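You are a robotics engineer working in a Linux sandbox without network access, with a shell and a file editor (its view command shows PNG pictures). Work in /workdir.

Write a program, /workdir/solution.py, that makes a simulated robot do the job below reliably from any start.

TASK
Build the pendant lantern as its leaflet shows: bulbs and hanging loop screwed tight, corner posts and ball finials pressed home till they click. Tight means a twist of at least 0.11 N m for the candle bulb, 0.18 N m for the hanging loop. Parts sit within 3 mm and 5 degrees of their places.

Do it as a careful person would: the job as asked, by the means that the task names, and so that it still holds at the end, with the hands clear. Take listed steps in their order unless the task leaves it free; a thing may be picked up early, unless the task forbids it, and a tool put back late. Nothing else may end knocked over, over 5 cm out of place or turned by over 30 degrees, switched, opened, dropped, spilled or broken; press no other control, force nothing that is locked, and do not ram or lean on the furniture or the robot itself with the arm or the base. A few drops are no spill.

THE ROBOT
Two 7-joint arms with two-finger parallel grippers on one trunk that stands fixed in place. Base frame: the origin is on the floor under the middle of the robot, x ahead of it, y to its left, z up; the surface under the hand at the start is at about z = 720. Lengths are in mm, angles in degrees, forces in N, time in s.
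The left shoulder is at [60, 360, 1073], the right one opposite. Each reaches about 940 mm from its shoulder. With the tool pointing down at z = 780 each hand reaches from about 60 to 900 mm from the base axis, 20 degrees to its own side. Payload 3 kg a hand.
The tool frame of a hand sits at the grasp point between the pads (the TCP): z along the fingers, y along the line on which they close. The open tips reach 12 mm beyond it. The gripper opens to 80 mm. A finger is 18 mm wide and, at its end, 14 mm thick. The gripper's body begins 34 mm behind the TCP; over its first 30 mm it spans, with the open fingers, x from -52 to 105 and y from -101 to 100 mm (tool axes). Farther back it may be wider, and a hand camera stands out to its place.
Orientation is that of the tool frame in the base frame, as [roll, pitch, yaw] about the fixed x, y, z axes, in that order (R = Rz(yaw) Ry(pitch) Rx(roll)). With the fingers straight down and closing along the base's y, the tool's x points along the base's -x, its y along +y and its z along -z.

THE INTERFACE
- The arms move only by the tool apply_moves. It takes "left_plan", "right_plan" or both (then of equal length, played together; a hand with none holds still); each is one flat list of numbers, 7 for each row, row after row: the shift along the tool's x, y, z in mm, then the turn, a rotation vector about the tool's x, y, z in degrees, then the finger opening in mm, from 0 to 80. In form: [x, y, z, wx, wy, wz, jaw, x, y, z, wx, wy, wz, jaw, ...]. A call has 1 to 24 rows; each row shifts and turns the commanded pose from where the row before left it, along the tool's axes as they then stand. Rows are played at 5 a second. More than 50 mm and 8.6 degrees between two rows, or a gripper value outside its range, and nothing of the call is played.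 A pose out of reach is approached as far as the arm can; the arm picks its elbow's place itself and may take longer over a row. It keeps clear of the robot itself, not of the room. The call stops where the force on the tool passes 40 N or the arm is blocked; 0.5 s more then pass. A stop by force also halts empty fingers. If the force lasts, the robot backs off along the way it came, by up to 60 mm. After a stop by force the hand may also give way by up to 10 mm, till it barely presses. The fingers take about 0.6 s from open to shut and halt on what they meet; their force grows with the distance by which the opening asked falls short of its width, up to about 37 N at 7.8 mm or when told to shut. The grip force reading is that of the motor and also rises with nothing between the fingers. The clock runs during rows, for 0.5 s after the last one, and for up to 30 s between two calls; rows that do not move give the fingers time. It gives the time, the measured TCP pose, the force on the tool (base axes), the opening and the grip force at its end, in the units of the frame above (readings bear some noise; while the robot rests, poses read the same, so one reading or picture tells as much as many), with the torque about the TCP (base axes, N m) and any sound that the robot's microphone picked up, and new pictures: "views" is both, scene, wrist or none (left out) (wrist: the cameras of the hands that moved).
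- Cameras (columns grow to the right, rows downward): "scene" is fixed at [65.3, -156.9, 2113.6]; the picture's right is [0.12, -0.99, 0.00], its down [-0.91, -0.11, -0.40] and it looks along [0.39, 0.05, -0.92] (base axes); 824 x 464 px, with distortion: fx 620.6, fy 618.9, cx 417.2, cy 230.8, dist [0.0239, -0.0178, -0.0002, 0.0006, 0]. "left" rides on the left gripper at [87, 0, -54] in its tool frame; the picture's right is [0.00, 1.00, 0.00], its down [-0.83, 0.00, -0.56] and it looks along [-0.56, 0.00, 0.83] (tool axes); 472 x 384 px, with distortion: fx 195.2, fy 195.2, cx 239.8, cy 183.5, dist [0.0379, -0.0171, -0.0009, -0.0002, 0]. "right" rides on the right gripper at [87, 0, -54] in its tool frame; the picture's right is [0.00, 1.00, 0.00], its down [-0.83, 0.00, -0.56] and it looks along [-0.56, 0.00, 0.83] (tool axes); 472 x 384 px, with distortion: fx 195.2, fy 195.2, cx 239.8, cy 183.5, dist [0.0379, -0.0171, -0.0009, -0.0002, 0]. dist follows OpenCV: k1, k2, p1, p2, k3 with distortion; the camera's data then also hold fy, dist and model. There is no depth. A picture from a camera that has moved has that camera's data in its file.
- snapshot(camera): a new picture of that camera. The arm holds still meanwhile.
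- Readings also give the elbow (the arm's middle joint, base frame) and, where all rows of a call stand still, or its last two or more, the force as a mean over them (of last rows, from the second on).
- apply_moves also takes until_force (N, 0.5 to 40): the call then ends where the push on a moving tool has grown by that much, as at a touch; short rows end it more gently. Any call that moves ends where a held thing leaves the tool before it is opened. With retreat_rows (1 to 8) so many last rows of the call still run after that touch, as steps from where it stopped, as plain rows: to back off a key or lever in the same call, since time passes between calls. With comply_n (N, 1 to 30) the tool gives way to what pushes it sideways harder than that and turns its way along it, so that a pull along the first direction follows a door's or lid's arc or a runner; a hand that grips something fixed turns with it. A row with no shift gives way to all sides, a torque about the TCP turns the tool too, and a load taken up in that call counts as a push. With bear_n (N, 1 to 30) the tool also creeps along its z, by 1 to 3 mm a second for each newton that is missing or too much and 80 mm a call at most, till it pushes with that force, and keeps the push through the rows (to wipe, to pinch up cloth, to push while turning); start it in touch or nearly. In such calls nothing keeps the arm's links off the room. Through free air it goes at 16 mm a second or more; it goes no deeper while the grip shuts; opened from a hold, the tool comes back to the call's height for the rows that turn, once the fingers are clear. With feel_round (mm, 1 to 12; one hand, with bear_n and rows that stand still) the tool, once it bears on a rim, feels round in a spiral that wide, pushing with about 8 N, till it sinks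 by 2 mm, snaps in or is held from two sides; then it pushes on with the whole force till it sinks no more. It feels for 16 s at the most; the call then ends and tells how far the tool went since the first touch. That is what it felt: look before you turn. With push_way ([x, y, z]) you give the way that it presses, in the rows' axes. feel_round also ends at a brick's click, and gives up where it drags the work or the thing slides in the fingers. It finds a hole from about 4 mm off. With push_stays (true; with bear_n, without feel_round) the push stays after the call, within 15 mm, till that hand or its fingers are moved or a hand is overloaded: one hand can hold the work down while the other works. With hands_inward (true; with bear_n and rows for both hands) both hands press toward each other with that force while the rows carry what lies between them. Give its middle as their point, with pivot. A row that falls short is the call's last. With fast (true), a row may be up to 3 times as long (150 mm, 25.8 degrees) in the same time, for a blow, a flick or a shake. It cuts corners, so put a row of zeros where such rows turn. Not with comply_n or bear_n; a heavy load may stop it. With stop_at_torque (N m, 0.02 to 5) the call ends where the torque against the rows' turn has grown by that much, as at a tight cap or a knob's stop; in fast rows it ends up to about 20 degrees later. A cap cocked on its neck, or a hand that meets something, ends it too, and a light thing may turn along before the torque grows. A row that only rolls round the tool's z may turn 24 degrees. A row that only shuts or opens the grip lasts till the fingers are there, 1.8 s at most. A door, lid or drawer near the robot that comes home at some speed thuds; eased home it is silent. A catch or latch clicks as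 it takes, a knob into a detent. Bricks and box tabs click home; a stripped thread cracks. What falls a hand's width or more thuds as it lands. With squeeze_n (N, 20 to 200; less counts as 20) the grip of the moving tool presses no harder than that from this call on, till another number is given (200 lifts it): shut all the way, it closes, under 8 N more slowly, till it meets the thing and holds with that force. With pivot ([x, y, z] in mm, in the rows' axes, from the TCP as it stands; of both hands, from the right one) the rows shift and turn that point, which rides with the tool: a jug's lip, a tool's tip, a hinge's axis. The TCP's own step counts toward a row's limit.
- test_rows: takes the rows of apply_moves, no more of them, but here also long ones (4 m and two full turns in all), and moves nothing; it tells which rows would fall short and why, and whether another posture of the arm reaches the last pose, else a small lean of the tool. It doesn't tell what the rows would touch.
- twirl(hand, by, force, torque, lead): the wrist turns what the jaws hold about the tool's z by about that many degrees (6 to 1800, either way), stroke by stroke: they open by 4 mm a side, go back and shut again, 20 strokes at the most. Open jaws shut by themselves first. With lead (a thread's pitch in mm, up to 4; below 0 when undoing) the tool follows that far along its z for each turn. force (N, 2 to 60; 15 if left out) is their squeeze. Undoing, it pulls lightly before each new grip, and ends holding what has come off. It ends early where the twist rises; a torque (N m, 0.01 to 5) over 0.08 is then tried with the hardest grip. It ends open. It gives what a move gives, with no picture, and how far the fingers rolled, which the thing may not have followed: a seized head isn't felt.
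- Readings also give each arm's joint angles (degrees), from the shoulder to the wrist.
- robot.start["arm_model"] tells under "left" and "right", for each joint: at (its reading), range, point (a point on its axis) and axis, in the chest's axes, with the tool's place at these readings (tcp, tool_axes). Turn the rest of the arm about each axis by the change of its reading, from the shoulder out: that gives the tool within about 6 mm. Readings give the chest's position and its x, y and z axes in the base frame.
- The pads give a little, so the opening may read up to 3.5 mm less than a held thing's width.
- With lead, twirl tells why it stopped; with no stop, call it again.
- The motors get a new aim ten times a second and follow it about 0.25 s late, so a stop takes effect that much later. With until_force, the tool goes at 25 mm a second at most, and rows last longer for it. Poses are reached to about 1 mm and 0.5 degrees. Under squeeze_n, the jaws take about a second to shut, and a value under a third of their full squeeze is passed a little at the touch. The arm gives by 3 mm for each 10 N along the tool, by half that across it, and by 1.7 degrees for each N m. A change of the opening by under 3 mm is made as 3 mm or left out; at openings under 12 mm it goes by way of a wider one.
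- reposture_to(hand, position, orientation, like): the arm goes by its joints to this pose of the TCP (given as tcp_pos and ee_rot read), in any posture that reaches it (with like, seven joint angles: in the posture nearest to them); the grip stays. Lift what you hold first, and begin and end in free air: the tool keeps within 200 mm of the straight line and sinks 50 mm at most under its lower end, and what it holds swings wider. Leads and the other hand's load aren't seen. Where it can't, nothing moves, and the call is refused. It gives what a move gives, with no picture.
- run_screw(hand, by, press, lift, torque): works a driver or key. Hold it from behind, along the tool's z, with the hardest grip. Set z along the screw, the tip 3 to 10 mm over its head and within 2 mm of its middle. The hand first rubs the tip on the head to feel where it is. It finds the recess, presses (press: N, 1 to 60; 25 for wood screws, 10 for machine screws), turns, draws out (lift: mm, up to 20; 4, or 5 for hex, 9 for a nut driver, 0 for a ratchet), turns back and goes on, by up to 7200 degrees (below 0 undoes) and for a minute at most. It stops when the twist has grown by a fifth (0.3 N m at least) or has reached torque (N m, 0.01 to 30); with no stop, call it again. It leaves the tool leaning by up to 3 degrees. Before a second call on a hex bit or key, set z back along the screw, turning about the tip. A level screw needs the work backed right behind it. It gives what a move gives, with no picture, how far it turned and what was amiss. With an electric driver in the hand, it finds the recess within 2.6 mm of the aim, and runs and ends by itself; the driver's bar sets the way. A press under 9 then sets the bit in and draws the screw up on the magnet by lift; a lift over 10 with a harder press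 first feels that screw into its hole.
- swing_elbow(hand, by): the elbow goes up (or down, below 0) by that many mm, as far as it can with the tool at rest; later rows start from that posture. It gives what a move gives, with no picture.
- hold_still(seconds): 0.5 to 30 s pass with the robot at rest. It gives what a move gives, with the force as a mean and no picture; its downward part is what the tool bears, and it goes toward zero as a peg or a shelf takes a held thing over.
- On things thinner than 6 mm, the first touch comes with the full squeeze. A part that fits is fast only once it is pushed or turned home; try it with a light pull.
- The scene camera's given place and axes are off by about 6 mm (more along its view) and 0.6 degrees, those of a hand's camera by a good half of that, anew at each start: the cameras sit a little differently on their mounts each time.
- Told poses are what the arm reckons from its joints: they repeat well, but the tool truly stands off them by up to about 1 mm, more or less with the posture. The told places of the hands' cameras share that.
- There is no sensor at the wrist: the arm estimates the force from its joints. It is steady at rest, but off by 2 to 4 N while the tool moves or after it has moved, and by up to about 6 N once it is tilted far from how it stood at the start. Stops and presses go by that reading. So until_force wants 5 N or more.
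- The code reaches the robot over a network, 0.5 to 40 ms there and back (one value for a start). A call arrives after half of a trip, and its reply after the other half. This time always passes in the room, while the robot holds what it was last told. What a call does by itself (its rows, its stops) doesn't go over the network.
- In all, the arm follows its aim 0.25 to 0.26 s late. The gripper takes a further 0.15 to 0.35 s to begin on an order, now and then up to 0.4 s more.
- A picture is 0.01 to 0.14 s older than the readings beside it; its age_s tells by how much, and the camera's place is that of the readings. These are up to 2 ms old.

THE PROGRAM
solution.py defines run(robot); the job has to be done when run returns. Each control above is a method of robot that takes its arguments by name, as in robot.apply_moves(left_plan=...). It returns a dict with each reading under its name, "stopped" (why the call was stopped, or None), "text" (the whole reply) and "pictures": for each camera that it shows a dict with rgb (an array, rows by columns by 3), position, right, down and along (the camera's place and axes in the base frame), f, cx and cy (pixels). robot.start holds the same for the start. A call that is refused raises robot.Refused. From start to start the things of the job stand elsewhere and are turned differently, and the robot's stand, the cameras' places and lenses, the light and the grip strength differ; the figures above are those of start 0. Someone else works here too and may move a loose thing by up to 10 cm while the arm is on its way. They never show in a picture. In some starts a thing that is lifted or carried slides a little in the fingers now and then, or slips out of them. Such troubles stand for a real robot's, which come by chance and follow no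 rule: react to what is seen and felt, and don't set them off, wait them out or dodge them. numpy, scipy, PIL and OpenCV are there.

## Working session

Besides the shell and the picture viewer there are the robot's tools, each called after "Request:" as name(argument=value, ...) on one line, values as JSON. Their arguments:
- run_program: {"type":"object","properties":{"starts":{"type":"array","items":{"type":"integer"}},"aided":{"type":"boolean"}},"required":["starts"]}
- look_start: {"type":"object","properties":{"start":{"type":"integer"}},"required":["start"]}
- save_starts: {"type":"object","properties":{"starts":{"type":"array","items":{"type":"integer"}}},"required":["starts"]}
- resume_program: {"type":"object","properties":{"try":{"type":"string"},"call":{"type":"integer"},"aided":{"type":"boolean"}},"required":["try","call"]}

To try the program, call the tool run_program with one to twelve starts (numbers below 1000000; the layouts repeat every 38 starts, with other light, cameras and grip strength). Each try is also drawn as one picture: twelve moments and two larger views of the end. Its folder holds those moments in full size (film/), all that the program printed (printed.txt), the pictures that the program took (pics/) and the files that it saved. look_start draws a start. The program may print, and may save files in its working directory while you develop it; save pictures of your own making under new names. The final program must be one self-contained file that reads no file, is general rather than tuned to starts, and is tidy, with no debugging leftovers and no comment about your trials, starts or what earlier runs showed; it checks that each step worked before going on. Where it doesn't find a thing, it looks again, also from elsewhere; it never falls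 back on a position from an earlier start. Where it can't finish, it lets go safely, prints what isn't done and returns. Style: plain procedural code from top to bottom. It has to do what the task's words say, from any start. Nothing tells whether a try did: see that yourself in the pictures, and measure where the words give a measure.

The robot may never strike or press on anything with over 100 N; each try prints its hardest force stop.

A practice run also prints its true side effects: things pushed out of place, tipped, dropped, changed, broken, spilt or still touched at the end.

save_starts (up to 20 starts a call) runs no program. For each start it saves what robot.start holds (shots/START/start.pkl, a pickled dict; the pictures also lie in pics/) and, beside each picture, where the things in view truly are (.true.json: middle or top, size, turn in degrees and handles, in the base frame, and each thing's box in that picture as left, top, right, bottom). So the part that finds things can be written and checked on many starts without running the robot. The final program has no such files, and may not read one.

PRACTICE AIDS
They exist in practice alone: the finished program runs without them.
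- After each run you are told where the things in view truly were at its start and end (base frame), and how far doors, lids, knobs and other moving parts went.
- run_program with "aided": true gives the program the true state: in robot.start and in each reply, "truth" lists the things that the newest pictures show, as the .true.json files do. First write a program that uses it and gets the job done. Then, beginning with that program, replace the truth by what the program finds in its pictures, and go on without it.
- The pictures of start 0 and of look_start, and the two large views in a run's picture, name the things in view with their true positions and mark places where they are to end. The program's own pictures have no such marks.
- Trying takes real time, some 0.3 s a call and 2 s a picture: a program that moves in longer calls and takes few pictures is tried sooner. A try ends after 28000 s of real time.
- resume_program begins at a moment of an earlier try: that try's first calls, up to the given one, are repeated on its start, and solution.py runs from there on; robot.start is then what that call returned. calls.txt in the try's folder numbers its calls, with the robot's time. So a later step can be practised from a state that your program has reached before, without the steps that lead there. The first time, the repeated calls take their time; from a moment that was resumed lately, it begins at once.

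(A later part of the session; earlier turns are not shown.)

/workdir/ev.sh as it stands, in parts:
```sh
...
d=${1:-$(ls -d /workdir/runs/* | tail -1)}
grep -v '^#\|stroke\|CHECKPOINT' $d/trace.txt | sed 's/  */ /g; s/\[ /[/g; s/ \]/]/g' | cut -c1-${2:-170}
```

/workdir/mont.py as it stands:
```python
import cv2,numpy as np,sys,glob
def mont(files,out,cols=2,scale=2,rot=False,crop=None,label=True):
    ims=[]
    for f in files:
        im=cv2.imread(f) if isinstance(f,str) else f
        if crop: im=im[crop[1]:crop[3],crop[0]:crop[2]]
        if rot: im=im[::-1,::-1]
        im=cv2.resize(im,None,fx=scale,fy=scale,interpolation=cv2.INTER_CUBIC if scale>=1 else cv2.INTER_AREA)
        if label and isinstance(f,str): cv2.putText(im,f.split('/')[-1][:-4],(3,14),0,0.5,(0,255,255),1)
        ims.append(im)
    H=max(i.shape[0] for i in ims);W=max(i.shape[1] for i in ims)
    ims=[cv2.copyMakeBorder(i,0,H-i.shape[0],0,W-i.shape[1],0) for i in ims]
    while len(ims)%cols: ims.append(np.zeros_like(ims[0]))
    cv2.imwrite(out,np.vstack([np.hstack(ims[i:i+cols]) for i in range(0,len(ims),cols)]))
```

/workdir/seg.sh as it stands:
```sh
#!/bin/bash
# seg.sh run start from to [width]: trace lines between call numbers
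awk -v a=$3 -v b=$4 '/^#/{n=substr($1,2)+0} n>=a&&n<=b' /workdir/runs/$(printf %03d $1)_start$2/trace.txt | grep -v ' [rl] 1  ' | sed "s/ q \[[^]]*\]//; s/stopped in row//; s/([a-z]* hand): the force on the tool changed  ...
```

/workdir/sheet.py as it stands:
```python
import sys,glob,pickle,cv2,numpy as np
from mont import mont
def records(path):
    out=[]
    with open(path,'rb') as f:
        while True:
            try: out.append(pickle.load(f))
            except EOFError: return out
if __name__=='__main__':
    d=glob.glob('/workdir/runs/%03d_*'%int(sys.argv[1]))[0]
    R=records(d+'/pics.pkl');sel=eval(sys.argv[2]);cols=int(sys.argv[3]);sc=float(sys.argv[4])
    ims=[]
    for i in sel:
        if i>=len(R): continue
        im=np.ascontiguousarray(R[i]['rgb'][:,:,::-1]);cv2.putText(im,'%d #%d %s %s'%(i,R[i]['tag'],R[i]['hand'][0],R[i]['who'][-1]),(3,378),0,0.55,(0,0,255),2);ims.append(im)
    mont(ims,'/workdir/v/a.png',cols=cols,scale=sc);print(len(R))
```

View /workdir/runs/029_start4/film.png

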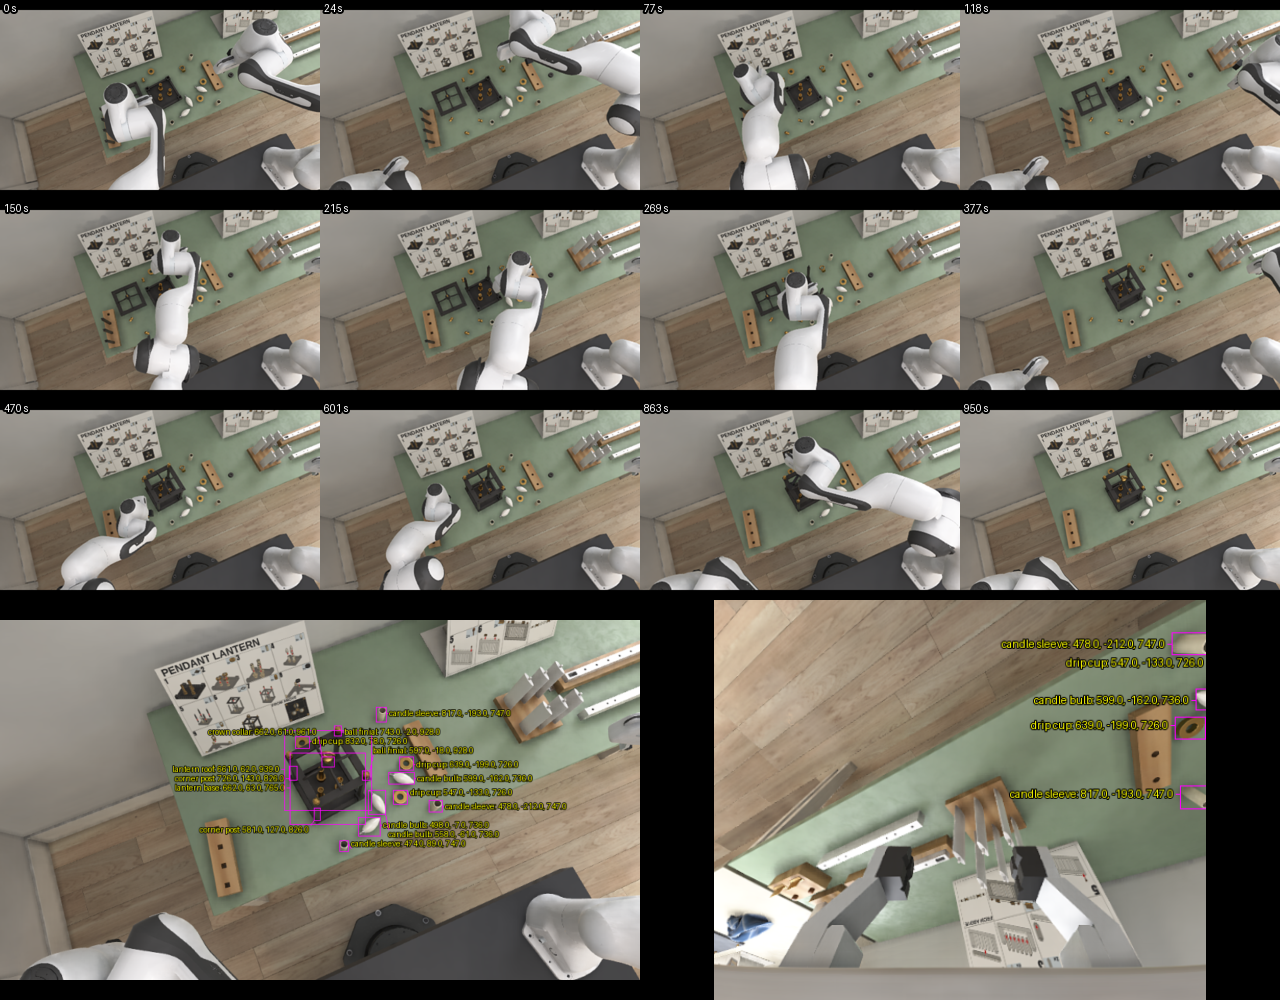

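```bash
cd /workdir && for s in 6 12 14 11 13; do echo == $s; awk '/^#/{n=$1} /PLAN finial|SETBACK|SEAT finial/{print n,$0}' runs/029_start$s/trace.txt | sed 's/ tilt.*pick/ pick/; s/  */ /g; s/\[ /[/g; s/ \]/]/g' | cut -c1-130; done
```

```text
== 6
#213 PLAN finial right [415.5 112.9 728.] pick [179.6 2. 0.] to [754.3 -134.4 916.] [-84.9 90. -0.]
#219 PLAN finial right [441.5 113. 728.] pick [3.4 2.1 -0.] to [754.3 -134.4 916.] [-84.9 90. -0.]
#276 SETBACK the finial does not go onto its place ['build', 'build_in', 'bring', 'transfer', 'insert']
#322 PLAN finial right [445.1 113.9 728.] pick [3.8 2.1 0.] to [755.1 -134.1 916.] [-85. 90. -0.]
#382 SETBACK the finial does not go onto its place ['build', 'build_in', 'bring', 'transfer', 'insert']
#427 PLAN finial right [446.9 114.4 728.] pick [3. 2.2 0.] to [755.4 -133.9 916.] [-84.8 90. -0.]
#484 SETBACK the finial does not go onto its place ['build', 'build_in', 'bring', 'transfer', 'insert']
#529 PLAN finial right [448. 123.7 727.9] pick [3.1 2.2 0.] to [756.6 -133.9 916.] [-84.5 90. 0.]
#558 SEAT finial [-0.6 -0.8 -1.3] 0.86
#558 PLAN finial left [453.1 -209.2 728.] pick [-104.6 -2. -0.] to [742.5 11.4 916.] [-99.5 -90. -0.]
#563 PLAN finial left [458.4 -14.2 728.] pick [1.2 -2. 0.] to [742.5 11.4 916.] [-99.5 -90. 0.]
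#625 SETBACK the finial does not go onto its place ['build', 'build_in', 'bring', 'transfer', 'insert']
#673 PLAN finial left [455.6 -13.9 728.] pick [0.6 -2.1 0.] to [742.7 11.4 916.] [-99.6 -90. -0.]
#732 SETBACK the finial does not go onto its place ['build', 'build_in', 'bring', 'transfer', 'insert']
#778 PLAN finial left [454.4 -15.1 728.] pick [2. -2.2 -0.] to [742.9 11.3 916.] [-99.7 -90. 0.]
#851 SETBACK the finial does not go onto its place ['build', 'build_in', 'bring', 'transfer', 'insert']
#897 PLAN finial left [455.2 -16.3 728.] pick [0. -2.2 -0.] to [742.4 11.1 916.] [-99.6 -90. 0.]
#925 SEAT finial [-0.4 0.3 0.2] 0.67
#925 PLAN finial right [438.3 271.2 728.1] pick [154.9 -2.2 0.] to [610.8 -148. 916.] [80.4 -90. 0.]
#983 SETBACK the finial does not go onto its place ['build', 'build_in', 'bring', 'transfer', 'insert']
#1030 PLAN finial right [439.2 269.7 728.1] pick [151.4 -2.2 -0.] to [610.9 -148. 916.] [80.6 -90. 0.]
#1091 SETBACK the finial does not go onto its place ['build', 'build_in', 'bring', 'transfer', 'insert']
#1136 PLAN finial right [441.4 269.6 728.1] pick [149.5 -2.3 -0.] to [611.6 -148.4 916.] [80.8 -90. -0.]
#1166 SEAT finial [0. -0.9 0.8] 0.93
#1166 PLAN finial left [446.2 -234. 728.] pick [-104. 2.1 -0.] to [596.9 -3.1 916.] [-174.2 90. 0.]
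#1202 SEAT finial [-0.4 1.1 -0.2] 1.00
== 12
#226 PLAN finial right [436.3 20.4 728.] pick [81.1 -2.1 -0.] to [748.8 -59.2 916.] [100.7 -90. -0.]
#257 SEAT finial [-0.2 -0.3 -0.] 0.67
#257 PLAN finial left [467. 181.6 728.] pick [-52.2 2.1 -0.] to [721.8 84.3 916.] [85.7 90. 0.]
#315 SETBACK the finial does not go onto its place ['build', 'build_in', 'bring', 'transfer', 'insert']
#362 PLAN finial left [460.8 182.8 728.] pick [-52.7 2.1 -0.] to [721.7 85. 916.] [85.8 90. -0.]
#418 SETBACK the finial does not go onto its place ['build', 'build_in', 'bring', 'transfer', 'insert']
#464 PLAN finial left [454.5 187.9 728.] pick [-55.4 2.1 -0.] to [721.7 85.4 916.] [85.8 90. 0.]
#492 SEAT finial [-0.2 -0.1 0.3] 1.00
#492 PLAN finial left [479.4 375.8 728.] pick [-15.8 2.2 -0.] to [605.6 -85.4 916.] [-154.2 90. 0.]
#587 SETBACK the finial does not go onto its place ['build', 'build_in', 'bring', 'transfer', 'insert']
#633 PLAN finial left [478.5 376.8 728.] pick [-19. 2.2 -0.] to [606.5 -86.4 916.] [-153.8 90. 0.]
#670 SEAT finial [0.6 -0.8 0.9] 1.00
#670 PLAN finial right [455. 81. 728.] pick [229.6 17. 0.] to [578.3 56.9 916.] [161.2 105. 0.]
#676 PLAN finial right [471.9 101.1 728.] pick [48.2 -13. 0.] to [578.3 56.9 916.] [146.2 75. -0.]
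#705 SEAT finial [-1.4 0.3 -0.8] 1.00
#746 SETBACK something is in the way of setting the loop down ['build', 'build_in', 'bring', 'transfer', 'set_down']
#751 SETBACK something is in the way of setting the loop down ['build', 'free_hand', 'set_down']
#754 SETBACK something is in the way of setting the loop down ['build', 'free_hand', 'set_down']
#757 SETBACK something is in the way of setting the loop down ['build', 'free_hand', 'set_down']
== 14
#70 PLAN finial right [834.7 -27.2 728.] pick [206.7 18. 0.] to [513.1 -34.3 728.] [161.7 18. 0.]
#241 PLAN finial right [513.1 -34.3 728.] pick [-18.3 -13. -0.] to [739.3 -204.4 916.] [-86.3 75. 0.]
#276 SEAT finial [0.7 -0.6 -0.4] 0.92
#276 PLAN finial left [517.5 127.7 728.] pick [-119.9 -2.1 0.] to [729.9 -58.7 916.] [-101.3 -90. 0.]
#333 SETBACK the finial does not go onto its place ['build', 'build_in', 'bring', 'transfer', 'insert']
#379 PLAN finial left [515.1 128.2 728.] pick [-121. -2.1 -0.] to [731.1 -58.7 916.] [-101.9 -90. 0.]
#434 SETBACK the finial does not go onto its place ['build', 'build_in', 'bring', 'transfer', 'insert']
#479 PLAN finial left [512.6 128.1 728.] pick [-120.5 -2.1 0.] to [731.5 -59. 916.] [-101.9 -90. 0.]
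#506 SEAT finial [0.2 0.1 0.1] 0.79
#506 PLAN finial left [580.3 96.7 728.] pick [-44.6 2.1 -0.] to [593.6 -212.7 916.] [-161.9 90. 0.]
#592 SETBACK the finial does not go onto its place ['build', 'build_in', 'bring', 'transfer', 'insert']
#639 PLAN finial left [579.1 96.6 728.] pick [-44.7 2.2 -0.] to [593.7 -212.9 916.] [-161.8 90. 0.]
#707 SETBACK the finial does not go onto its place ['build', 'build_in', 'bring', 'transfer', 'insert']
#753 PLAN finial left [578.7 97.4 728.] pick [-47.1 2.2 -0.] to [593.8 -213.6 916.] [-161.6 90. 0.]
#836 SETBACK the finial does not go onto its place ['build', 'build_in', 'bring', 'transfer', 'insert']
#882 PLAN finial left [576.1 98.4 727.9] pick [-48.2 2.3 -0.] to [593.8 -213.4 916.] [-161.7 90. 0.]
#944 SETBACK the finial does not go onto its place ['build', 'build_in', 'bring', 'transfer', 'insert']
== 11
#68 PLAN finial left [827.6 112. 728.] pick [-23.9 -15. 0.] to [517.4 163.5 728.] [21.1 -15. 0.]
#99 SETBACK stopped in row 4 (right hand): the held thing left the tool; the commanded pose is now the measured one ['build', 'cle
#261 SETBACK a roof is no longer where it was ['build', 'build_in', 'bring', 'transfer', 'take', 'look_again']
#334 PLAN finial right [512.2 -30.1 728.1] pick [-30.9 2. -0.] to [787.4 -122. 916.] [-91.4 90. 0.]
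#363 SEAT finial [0.7 -0.2 -0.4] 0.88
#363 PLAN finial left [602.8 -207.1 728.] pick [-154.3 32.9 0.] to [791. 23.9 916.] [-91.4 -55. 0.]
#425 SEAT finial [0.3 0.1 0.3] 0.88
#425 PLAN finial left [521.4 309.9 728.] pick [-108.8 32.2 -0.] to [641.5 -118.5 916.] [-166.4 120. -0.]
#433 SETBACK stopped in row 6 (left hand): the held thing left the tool; the commanded pose is now the measured one ['build', 'bui
#476 PLAN finial left [517.9 323.8 728.] pick [-98.2 2. -0.] to [641.5 -118.6 916.] [-166.4 90. -0.]
#504 SEAT finial [0.2 -0.5 0.5] 1.00
#504 PLAN finial left [812.2 90.1 728.] pick [-206.2 45. -0.] to [628.9 158.1 728.] [63.8 45. -0.]
#508 PLAN finial left [813. 90.3 728.] pick [-209. 45. -0.] to [568. 116.7 728.] [61. 45. -0.]
#522 PLAN finial left [568. 116.7 728.] pick [-29. -2.1 0.] to [645.1 27.3 916.] [-76.4 -90. 0.]
#533 SETBACK stopped in row 16 (left hand): the held thing left the tool; the commanded pose is now the measured one ['build', 'bu
#575 PLAN finial left [553.1 45.8 728.] pick [-159.5 -0. -0.] to [524.6 143. 728.] [-69.5 -0. -0.]
#588 PLAN finial left [524.6 143. 728.] pick [-109.5 -2. 0.] to [644.7 27.1 916.] [-76.3 -90. -0.]
#591 PLAN finial left [520.1 123.5 728.] pick [-78.4 2.1 -0.] to [644.7 27.1 916.] [103.7 90. 0.]
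#594 PLAN finial left [514.2 147.8 728.] pick [-73.5 -2.1 0.] to [644.7 27.1 916.] [-76.3 -90. -0.]
#651 SETBACK the finial does not go onto its place ['build', 'build_in', 'bring', 'transfer', 'insert']
#696 PLAN finial left [506.5 145.9 728.] pick [-71.6 -2.2 0.] to [645.2 26.7 916.] [-76.4 -90. -0.]
#724 SEAT finial [0.3 0.2 -0.1] 0.75
#754 SETBACK no loop is within reach ['build', 'build_in', 'bring']
#796 SETBACK no loop is within reach ['build', 'build_in', 'bring']
#837 SETBACK no loop is within reach ['build', 'build_in', 'bring']
#878 SETBACK no loop is within reach ['build', 'build_in', 'bring']
== 13
#226 PLAN finial right [423.1 255.8 728.1] pick [41.7 -2. -0.] to [603. -230.6 916.] [102.2 -90. 0.]
#259 SEAT finial [-0.1 -0.3 -0.4] 0.92
#259 PLAN finial left [445.2 86.7 728.] pick [-194.4 -2. 0.] to [610.1 -84.7 916.] [-107.8 -90. 0.]
#291 SEAT finial [1. 0.4 1.5] 0.67
#291 PLAN finial right [468.2 183.7 728.1] pick [109.6 2.1 0.] to [457.2 -223.5 916.] [-92.8 90. -0.]
#322 SEAT finial [-0.3 -0. 0.1] 0.88
#322 PLAN finial left [481.9 39.3 728.] pick [-156.3 -22. -0.] to [464.3 -77.7 916.] [-92.8 -110. 0.]
#327 PLAN finial left [456.6 28.4 728.] pick [-156.2 -13. -0.] to [464.3 -77.7 916.] [-167.8 75. 0.]
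#355 SEAT finial [-0.2 1.3 -0.1] 1.00
```

```bash
cd /workdir && ./seg.sh 29 6 219 262 150 | head -70; python3 - <<'E'
import re
s=open('/workdir/sheet.py').read()
s=s.replace("d=glob.glob('/workdir/runs/%03d_*'%int(sys.argv[1]))[0]","a,b=sys.argv[1].split(':');d='/workdir/runs/%03d_start%s'%(int(a),b)")
open('/workdir/sheet.py','w').write(s)
E
```

```text
#219 look 50
 fit finial look_again moved [2. -0.4 0.] [0. 3.7 0.1] agree 0.72 
 fit finial look_again moved [-1.5 -0.6 -0.] [-0. 3.8 0.1] agree 0.89 
PLAN finial right [441.5 113. 728.] tilt 87.9 dir -177 yaw -86.6 pick [3.4 2.1 -0.] to [754.3 -134.4 916.] [-84.9 90. -0.]
#220 t357 r 24 [426.4 112.2 779.5] [3.4 1.7 0.3] F [-0.9 -0.6 0.3] w 33.8 0.0 
#223 look 51
 fit finial look_again moved [2.1 0.6 -0.] [-0. 0.3 0.] agree 0.92 
 fit finial look_again moved [4.3 1. 0.] [-0. 0.6 0.] agree 0.44 
#224 t360 r 4 jaw [426.1 112.4 779.5] [3.7 1.7 0.3] F [-0.9 -0.4 0.8] w 33.8 0.0 
#226 t363 r 8 uf10.0} [428.6 113.1 734.5] [3.7 1.7 0.3] F [-1.2 -0.4 0.2] w 33.8 0.2 
#227 t364 r 4 jaw [428.6 113.2 734.4] [3.6 1.9 -0.2] F [-1.1 -0.5 0.5] w 16.8 27.7 
#228 t366 r 6 [428.8 112.4 779.6] [3.6 1.9 -0.2] F [-1.1 0.8 0.5] w 16.8 27.8 
#230 look 52
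 held finial true-belief in tool [-35.5 -128.8 43.9] tilt 88.1/86.0
 fit finial seen_grip moved [0.2 -0. 0.4] [0.2 -0. -0.] agree 0.91 
 fit finial seen_grip moved [-0.6 -0.1 0.6] [1.5 -0.2 -0.] agree 0.91 
#231 t378 r 24 [509. -133.2 978.3] [-53. 25.8 0.4] F [-1.9 0.7 0.7] w 16.8 28.6 
#232 t381 r 13 [753.2 -139.9 954.1] [-84.9 90.1 0.1] F [-3.5 -0.3 3.] w 16.8 27.8 
#234 look 53
 held finial true-belief in tool [-223.4 -269.2 144.4] tilt 0.1/86.0
 fit finial seen_grip moved [0.1 -0.5 -0.2] [0.3 0. 0.] agree 0.91 
 fit finial seen_grip moved [0.1 -0.7 0.8] [2. 0. 0.] agree 1.00 
#235 t383 r 2 [753.2 -140. 954.] [-84.9 90.1 0.1] F [-3.3 -0.1 3.1] w 16.8 28.1 
#237 look 54
 held finial true-belief in tool [-223.3 -269.2 144.8] tilt 0.2/86.0
 fit roof sight_mouth moved [0.8 -1.1 -0.2] [-0.1 -0.1 -0.1] agree 0.95 ERR [0.9 -0.3 -0.2] tilt 0.1/0.0
#238 t385 r 3 uf7.0} [754.7 -140.2 946.3] [-84.9 90.1 0.1] F [-3.3 -0.2 3.6] w 16.8 27.9 
#240 look 55
 held finial true-belief in tool [-215.4 -270.7 145.3] tilt 0.2/86.0
 fit roof sight_mouth moved [0.8 -0.9 -0.3] [-0.1 -0.1 -0.1] agree 0.94 ERR [0.9 -0.1 -0.3] tilt 0.1/0.0
#241 t386 r 2 uf7.0} [754.6 -140.2 942.6] [-84.9 90.5 -0.] F [-2.9 0. 2.7] w 16.8 28.1 
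 fit finial seen_grip moved [0. -0. -0.] [0. 0. 0.] agree 0.91 
 fit finial seen_grip moved [0. -0.2 1.3] [2.4 0. -0.] agree 1.00 
#243 t389 r 7 uf7.0} [754.9 -140.8 931.8] [-84.9 90.5 0.] F [-2.4 0.1 2.7] w 16.8 27.8 
#244 t393 r 23 uf28.0} [755.5 -140.2 922.2] [-84.7 90.7 -0.1] F [-2.7 -0.4 5.6] w 15.8 28.3 17 FORCE 
#245 t396 r 23 uf34.0} [755.5 -140. 922.1] [-84.6 90.7 -0.2] F [-2.5 -0.9 5.8] w 15.8 28.7 13 FORCE 
#246 t398 r 4 [754.8 -140.3 953.2] [-84.8 90.4 0.2] F [-2. -0.8 3.] w 15.8 28.0 
#247 t399 r 2 [754.1 -140. 952.9] [-85.4 90. -0.] F [-2.3 0.2 2.9] w 15.8 27.8 
#249 look 56
 held finial true-belief in tool [-222.5 -271. 142.9] tilt 0.3/86.0
 fit finial seen_grip moved [-0.2 2.2 1.1] [-0.9 0. -0.] agree 0.78 
 fit finial seen_grip moved [-0.1 1.2 5.3] [3.7 0.1 -0.] agree 0.92 
#250 t400 r 2 [754.4 -141.2 948.7] [-84.7 93.9 0.3] F [-2.2 0. 3.1] w 15.8 27.8 
#252 look 57
 held finial true-belief in tool [-231.8 -271. 130.4] tilt 0.4/86.0
 fit roof sight_mouth moved [0.8 -0.8 -0.2] [0. -0.1 -0.1] agree 0.92 ERR [0.9 -1. -0.2] tilt 0.1/0.0
#253 t402 r 3 uf7.0} [755.5 -141.3 940.1] [-84.8 94.1 -0.1] F [-2.2 -0.3 3.4] w 15.8 27.7 
#255 look 58
 held finial true-belief in tool [-225.7 -270. 130.9] tilt 0.1/86.0
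 fit roof sight_mouth moved [0.5 -0.8 -0.4] [0. -0.1 -0.1] agree 0.92 ERR [0.6 -1. -0.4] tilt 0.1/0.0
#256 t404 r 2 uf7.0} [755.6 -141.3 935.8] [-84.7 94.1 -0.2] F [-1.9 -0.6 3.6] w 15.8 28.0 
 fit finial seen_grip moved [0.1 -0. 0.] [0. 0. 0.] agree 0.91 
 fit finial seen_grip moved [0.2 -0.5 0.9] [0.7 -0.2 0.] agree 0.93 
#258 t407 r 7 uf7.0} [755.3 -141. 925.3] [-84.8 94.1 -0.1] F [-2.6 -0.3 3.2] w 15.8 28.6 
#259 t410 r 23 uf28.0} [755.7 -140.6 922.6] [-84.6 94.1 -0.2] F [-6.2 -1.3 6.] w 15.8 27.6 13 FORCE 
#260 t413 r 23 uf34.0} [755.8 -140.5 922.6] [-84.6 94.2 -0.3] F [-6.7 -1.2 7.1] w 15.8 27.7 12 FORCE 
#261 t414 r 4 [755.6 -141.4 946.9] [-84.7 94.2 -0.3] F [-2.3 -0.3 3.3] w 15.8 27.9 
#262 t415 r 2 [754.3 -140.9 946.5] [-85.1 94. 0.2] F [-2. -0.4 2.9] w 15.8 28.2 
```

```bash
cd /workdir && cat > t.py <<'E'
import re,glob,numpy as np
for s in (4,6,11,12,13,14):
    L=open(f'runs/029_start{s}/trace.txt').read().split('\n');cur=None;held='';first=False
    for i,l in enumerate(L):
        if l.startswith('PLAN'): cur=l.split()[1];first=True;ang=l[l.rindex('['):];held='';pecks=0
        if 'held finial' in l:
            v=[float(x) for x in l[l.index('[')+1:l.index(']')].split()]
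            if np.linalg.norm(v)<20: held=str(v)+l[l.index(']')+1:]
        if "until_force': 28" in l and cur=='finial' and first:
            first=False
            g=lambda l:[np.array(x.split(),float) for x in re.findall(r'\[([^\]]*)\]',l)[:3]]
            p,q=g(L[i-1]),g(l)
            print(s,l.split()[0],l.split()[2],'SNAP' if 'snap' in l else 'snap2' if 'snap' in L[i+1] else '----',re.sub(' +',' ',ang),'z',p[0][2],'d',(q[0]-p[0]).round(1),'w',re.search(r' w (\S+)',L[i-1])[1],re.search(r' w (\S+ \S+)',l)[1],'row',re.search(r'row (\d+)',l)[1],'F',p[2],held)
E
python3 t.py | sed 's/  */ /g'
```

```text
4 #237 r SNAP [ 96.6 -90. 0. ] z 931.8 d [ 0.6 -0.9 -10.4] w 16.8 15.7 30.2 row 17 F [-0.8 -3.7 -1.9] [0.2, 0.0, 0.5] tilt 0.1/3.0
4 #271 l SNAP [-98.4 -90. -0. ] z 930.9 d [-0.2 -0.5 -8.8] w 16.8 16.1 30.5 row 16 F [-0.2 2.1 0.7] 
4 #315 l SNAP [-143.3 75. -0. ] z 931.6 d [ 0.2 0.4 -5.7] w 16.8 16.4 30.2 row 14 F [-1. 2.3 -2.5] [0.6, -0.2, -1.5] tilt 0.2/3.0
4 #380 l SNAP [96.6 90. -0. ] z 929.5 d [-0.3 -1.2 -7.4] w 16.8 15.7 29.8 row 12 F [ 1.6 -0.1 -1.9] 
6 #244 r ---- [-84.9 90. -0. ] z 931.8 d [ 0.6 0.6 -9.6] w 16.8 15.8 28.3 row 17 F [-2.4 0.1 2.7] 
6 #350 r ---- [-85. 90. -0.] z 930.3 d [ 0. 0.7 -8.3] w 16.8 15.3 28.2 row 16 F [-2.6 -0.3 2.5] 
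6 #452 r ---- [-84.8 90. -0. ] z 929.4 d [ 0.1 1.1 -7. ] w 16.8 15.3 28.1 row 16 F [-2.3 -0.4 3.3] 
6 #554 r SNAP [-84.5 90. 0. ] z 930.4 d [-0.3 0.1 -8.2] w 16.8 16.2 27.9 row 16 F [-1.8 -1.2 3.6] 
6 #587 l ---- [-99.5 -90. 0. ] z 931.4 d [ 0.3 -0.7 -9.1] w 16.8 15.5 27.9 row 18 F [ 0.9 -1. 2.3] [0.6, -1.2, 1.4] tilt 0.1/1.0
6 #697 l ---- [-99.6 -90. -0. ] z 931.0 d [ 0.2 -0.3 -8.1] w 16.8 15.5 27.6 row 17 F [ 1.5 -1. 2.4] [-0.7, -1.2, 2.0] tilt 0.1/1.0
6 #802 l ---- [-99.7 -90. 0. ] z 931.0 d [ 0. -0.1 -8.7] w 16.8 15.5 28.6 row 17 F [-0.4 -1. 2.3] [0.8, -0.9, 1.6] tilt 0.1/2.0
6 #921 l SNAP [-99.6 -90. 0. ] z 931.2 d [ 0.2 -0.6 -8.7] w 16.8 15.5 27.8 row 18 F [-0.7 -0.5 2.2] [-0.1, -1.2, 1.5] tilt 0.1/1.0
6 #951 r ---- [ 80.4 -90. 0. ] z 930.6 d [ 0.3 0.2 -8.4] w 16.8 15.8 28.2 row 15 F [-3.5 -2. 3.9] 
6 #1056 r ---- [ 80.6 -90. 0. ] z 930.7 d [ 0.6 1.5 -7.7] w 16.8 15.5 28.2 row 14 F [-3. -1. 3.4] 
6 #1162 r SNAP [ 80.8 -90. -0. ] z 929.9 d [-0.5 1.1 -7.9] w 16.8 15.5 28.1 row 14 F [-4.5 -0.6 2.3] 
6 #1198 l SNAP [-174.2 90. 0. ] z 929.9 d [ 0.9 -0.3 -8. ] w 16.8 16.0 27.8 row 16 F [ 3.3 -2.8 0.5] [0.3, 2.0, -0.8] tilt 0.1/2.0
11 #359 r SNAP [-91.4 90. 0. ] z 930.9 d [ 0.2 0.3 -8.5] w 16.9 16.3 26.9 row 16 F [ 1. 1.9 -0.5] [0.2, 0.6, 0.4] tilt 0.2/1.0
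11 #421 l SNAP [-91.4 -55. 0. ] z 932.8 d [ 1.1 1.4 -5.2] w 16.7 16.9 27.1 row 16 F [-0.9 1.9 -0.8] [-1.3, 0.5, 0.9] tilt 0.0/2.0
11 #500 l SNAP [-166.4 90. -0. ] z 930.4 d [ 0.9 0.2 -8.4] w 16.9 15.6 27.1 row 17 F [-1.3 0.3 1.2] 
11 #619 l ---- [-76.3 -90. -0. ] z 931.2 d [ 0. -0.9 -7.6] w 16.5 15.6 27.2 row 15 F [-0.5 -0.7 0.4] 
11 #720 l SNAP [-76.4 -90. -0. ] z 931.4 d [ 0.6 -0.5 -8.9] w 16.5 15.6 26.9 row 15 F [ 0.8 -0.1 -0.4] 
12 #253 r SNAP [100.7 -90. -0. ] z 930.3 d [ 0.6 1.1 -8.3] w 17.0 15.9 40.1 row 17 F [-2.3 2. 0.1] [0.1, 0.5, 0.8] tilt 0.2/3.0
12 #283 l ---- [85.7 90. 0. ] z 930.8 d [ 0.7 -0.1 -8.2] w 16.7 15.9 40.0 row 16 F [ 0.8 -0.6 1.8] 
12 #386 l ---- [85.8 90. -0. ] z 931.1 d [ 0.9 -1.2 -8.4] w 16.5 15.4 39.9 row 15 F [ 2.3 -1. 3. ] 
12 #488 l SNAP [85.8 90. 0. ] z 931.8 d [ 0.8 -0.2 -5.7] w 16.5 16.5 40.2 row 14 F [5.4 0.4 2.6] 
12 #531 l ---- [-154.2 90. 0. ] z 930.1 d [ 0.5 0.3 -6.8] w 16.7 15.9 39.6 row 13 F [-0.8 -2.1 1.6] [-1.2, -1.0, -0.9] tilt 0.2/1.0
12 #666 l SNAP [-153.8 90. 0. ] z 931.0 d [ 0.1 -0.3 -4.1] w 16.5 16.5 40.2 row 12 F [-0.4 -1.8 0.9] [0.1, -0.8, -0.1] tilt 0.3/1.0
12 #701 r SNAP [146.2 75. -0. ] z 929.4 d [ 0.3 -0.1 -3.4] w 16.5 16.5 39.6 row 13 F [-0.5 -0.7 1.1] 
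13 #255 r SNAP [102.2 -90. 0. ] z 931.4 d [ 0.6 0.3 -9.8] w 16.9 16.2 25.8 row 14 F [ 1.9 -2.2 -2. ] 
13 #287 l SNAP [-107.8 -90. 0. ] z 932.6 d [ 0.3 -0.7 -10.5] w 16.9 16.2 26.4 row 17 F [-0.5 3.8 0.8] [1.5, 0.3, 0.4] tilt 0.3/1.0
13 #318 r SNAP [-92.8 90. -0. ] z 931.7 d [ 0.2 0. -9.6] w 16.9 16.2 25.9 row 12 F [ 1.3 -1.8 -2.7] 
13 #351 l SNAP [-167.8 75. 0. ] z 929.9 d [ 0.1 -0.3 -4.2] w 16.9 16.8 26.3 row 12 F [-1.8 2.2 -1.7] [0.1, 0.4, -1.0] tilt 0.0/1.0
14 #272 r SNAP [-86.3 75. 0. ] z 930.7 d [-0.4 0.5 -4.8] w 16.8 16.5 37.9 row 12 F [-3. 0.1 0.5] 
14 #301 l ---- [-101.3 -90. 0. ] z 932.1 d [ 0.6 -0.7 -9.7] w 16.8 15.9 37.6 row 18 F [-0.3 -2.8 1.9] [0.3, -0.1, -0.8] tilt 0.3/0.0
14 #402 l ---- [-101.9 -90. 0. ] z 930.9 d [ 0.2 -1.1 -7.4] w 16.8 15.9 38.5 row 17 F [ 0.2 -3.6 1. ] [1.0, -0.5, -0.7] tilt 0.0/0.0
14 #502 l SNAP [-101.9 -90. 0. ] z 929.4 d [ 0.5 -0.5 -4.5] w 16.8 16.5 38.1 row 14 F [ 1.3 -1.8 1.1] [0.9, 0.2, -0.4] tilt 0.2/1.0
14 #545 l ---- [-161.9 90. 0. ] z 929.8 d [ 1.3 0.6 -6.7] w 16.5 15.4 37.9 row 15 F [4.3 0.1 0.3] [0.7, -0.5, 0.5] tilt 0.0/2.0
14 #669 l ---- [-161.8 90. 0. ] z 931.7 d [ 1.8 0.3 -8.5] w 16.5 15.4 38.1 row 16 F [ 3.4 -3.3 0.3] [0.0, -0.7, -0.6] tilt 0.1/2.0
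14 #792 l ---- [-161.6 90. 0. ] z 930.1 d [ 1.3 0.5 -6.7] w 16.8 15.7 38.0 row 17 F [ 3.3 0.4 -0.1] [0.7, -0.2, -1.0] tilt 0.1/2.0
14 #912 l ---- [-161.7 90. 0. ] z 930.2 d [ 1.2 -0.2 -7.6] w 16.5 15.4 37.9 row 15 F [ 4.9 -1. 1.7] [0.2, 0.1, -0.3] tilt 0.1/2.0
```

```bash
cd /workdir && python3 sheet.py 29:6 '[51,52,53,55,56,58]' 3 1
```

```text
280
```

View /workdir/v/a.png

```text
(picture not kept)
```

```bash
cd /workdir && awk '/^#/{n=$1} /PLAN|SETBACK|SEAT|held/{print n,$0}' runs/029_start5/trace.txt | sed 's/ tilt.*pick/ pick/; s/  */ /g; s/\[ /[/g; s/ \]/]/g; s/true-belief in tool//' | cut -c1-170; echo; ./seg.sh 29 11 88 101 220; echo; ./seg.sh 29 11 429 434 220; echo;  ./seg.sh 29 11 527 534 220
```

```text
#68 PLAN post left [650.8 394. 728.2] pick [-6.5 -0.3 3.6] to [710.2 -70. 730.] [8.5 -0. 0.]
#80 held post  [1.8 -0.1 0.3] tilt 0.6/0.0
#83 held post  [1.9 0.2 -0.6] tilt 0.2/1.0
#86 held post  [1.5 0.5 -0.5] tilt 0.2/0.0
#89 held post  [1.4 0.2 -0.1] tilt 0.2/0.0
#98 SEAT post [0. -0.3 -0.6] 0.98
#98 PLAN post left [592.6 387.2 728.] pick [-1.6 0. 0.1] to [688.6 74.4 730.] [8.5 -0. 0.]
#108 held post  [1. -0.5 0.3] tilt 0.6/0.0
#112 held post  [0.6 0.8 0.3] tilt 0.1/0.0
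#115 held post  [0.9 0.5 -0.4] tilt 0.3/0.0
#118 held post  [1.1 0.2 -0.6] tilt 0.3/0.0
#127 SEAT post [0.3 -0.5 0.5] 0.94
#127 PLAN post left [704.9 380.3 728.] pick [-3. -0.1 0.] to [565.8 -91.5 730.] [8.5 -0. -0.]
#137 held post  [1.3 -306.8 43.4] tilt 0.4/0.0
#141 held post  [-156.3 79.3 57.5] tilt 0.0/0.0
#144 held post  [-144.9 0.2 37.4] tilt 0.2/0.0
#147 held post  [-145.6 1.1 29.1] tilt 0.2/0.0
#156 SEAT post [0.2 -1. -0.6] 0.91
#156 PLAN post left [760.9 377.3 728.] pick [-3.6 -0.1 0.1] to [544.2 52.9 730.] [8.5 -0. 0.]
#166 held post  [55.1 -307.4 43.2] tilt 0.2/0.0
#167 #167 t246 l 24 [536.4 158.8 951.5] [-3.3 -0.2 0.2] F [-0.4 -1.5 0.] w 0.0 33.9 q [15 4 8 133 -1 43 20] stopped in row 16 (left hand): the held thing left the tool; t
#167 SETBACK stopped in row 16 (left hand): the held thing left the tool; the commanded pose is now the measured one ['build', 'build_in', 'bring', 'transfer', 'insert', 
#209 PLAN post left [380.6 175.2 725.6] pick [7.5 -0.2 -0.] to [543.1 51.3 730.] [-81.1 -90. -0.]
#212 SETBACK a post is no longer where it was ['build', 'build_in', 'bring', 'transfer', 'take', 'look_again']
#254 SETBACK no post is within reach ['build', 'build_in', 'bring']
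#294 SETBACK no post is within reach ['build', 'build_in', 'bring']

#88 t183 r 4 jaw [499.3 -230.7 734.9] [45. 0.1 0.1] F [0.6 1.5 0.1] w 47.3 0.0 
#89 t185 r 6 [498.4 -230.5 779.7] [45. 0.1 0.1] F [-0.2 0.3 -0.6] w 47.3 0.1 
PLAN loop right [864.9 -129.5 734.9] tilt 103.4 dir 54 yaw 143.8 pick [203.8 30. 0.] to [636.4 -506.9 734.9] [68.8 30. 0.]
#90 t198 r 24 [846.1 -120.9 807.5] [190.6 25. 0.3] F [-1.2 -0.5 -0.7] w 60.3 0.0 
#91 t200 r 5 [878.1 -110.9 781.7] [203.7 30.1 -0.1] F [-0.6 1.5 -0.8] w 60.3 0.0 
#93 look 22
 fit loop look_again moved [-0.7 0.2 0.] [-0.1 0.9 -0.2] agree 0.74 
 fit loop look_again moved [-3.1 -3.5 -0.] [0.1 0. -0.] agree 0.20 
#94 t202 r 4 jaw [878.1 -110.8 781.7] [203.7 30.1 -0.1] F [-0.7 1.6 -0.8] w 60.3 0.0 
#96 t205 r 8 uf10.0} [877.8 -110.5 736.9] [204.7 30.1 -0.2] F [-0.5 -0.3 0.] w 60.3 0.0 
#97 t207 r 4 jaw [877.9 -110.4 737.1] [204.7 30. -0.1] F [-0.6 -0.4 0.1] w 34.1 26.9 
#98 t208 r 6 [878.3 -110.2 781.4] [204.7 30. -0.2] F [-1.2 1.4 -2.] w 34.1 27.0 
#99 t211 r 24 [867.2 -119.6 807.2] [202.1 29. -0.2] F [-0.5 1.4 -0.1] w 0.0 21.0 4 (right hand): the held thing left the tool; the commanded pose is now the measured one 
SETBACK 4 (right hand): the held thing left the tool; the commanded pose is now the measured one ['build', 'clear_ahead', 'transfer', 'set_down', 'travel']
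#100 t213 r 4 jaw [866.9 -119.9 807.1] [202.1 28.9 -0.3] F [-0.8 1.3 -0.3] w 9.9 0.1 
#101 t214 r 3 [867.5 -119.5 826.7] [202.1 28.9 -0.2] F [-2. 1.2 -1.4] w 9.9 0.2 

#429 t702 l 4 jaw [525.6 323.3 782.2] [-108.9 32. -0.3] F [-1.2 0.3 0.4] w 22.9 0.1 
#431 t705 l 8 uf10.0} [524.9 323.1 737.1] [-108.8 32.2 0.1] F [-1. 0. 1.9] w 22.9 0.1 
#432 t707 l 4 jaw [525. 323.1 737.1] [-108.8 32.1 0.1] F [-0.9 0.1 1.9] w 16.7 26.9 
#433 t709 l 6 [524.7 323.1 781.4] [-108.7 32.1 0.1] F [-0.3 0.1 -1.1] w 0.0 20.8 6 (left hand): the held thing left the tool; the commanded pose is now the measured one 
SETBACK 6 (left hand): the held thing left the tool; the commanded pose is now the measured one ['build', 'build_in', 'bring', 'transfer', 'rise', 'move']
#434 t710 r 4 jaw [377.8 -557.7 1079.5] [-30.3 -0.3 -0.1] F [0.3 -0.3 -1.7] w 25.3 0.1 

#528 t875 l 8 uf10.0} [578.6 110.3 735.] [-29.2 -2. 0.] F [-0.5 1.1 1.6] w 34.1 0.1 
#529 t877 l 4 jaw [578.7 110.3 735.1] [-29.2 -2. 0.] F [-0.3 1.1 1.6] w 16.9 26.5 
#530 t879 l 6 [578.9 110.2 779.6] [-29.2 -1.9 0.] F [-0.5 0.3 -1.9] w 16.9 27.4 
#532 look 115
 held finial true-belief in tool [-232.5 28.8 -147.1] tilt 88.0/0.0
 fit finial seen_grip moved [-0.1 -0.1 0.5] [0.3 0. 0.] agree 1.00 
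 fit finial seen_grip moved [-0.9 0.4 1.2] [0.4 0.4 -0.] agree 1.00 
#533 t884 l 24 [532.9 116.6 913.6] [-64.1 -42. -0.3] F [-2.3 0.8 0.3] w 0.0 20.2 16 (left hand): the held thing left the tool; the commanded pose is now the measured one {'heard': 'thud'}
SETBACK 16 (left hand): the held thing left the tool; the commanded pose is now the measured one ['build', 'build_in', 'bring', 'transfer', 'insert', 'check_load', 'travel']
#534 t885 r 4 jaw [379.9 -560.2 1079.2] [-29.9 0.1 -0.1] F [0.8 0.9 -0.1] w 79.9 0.0 
```

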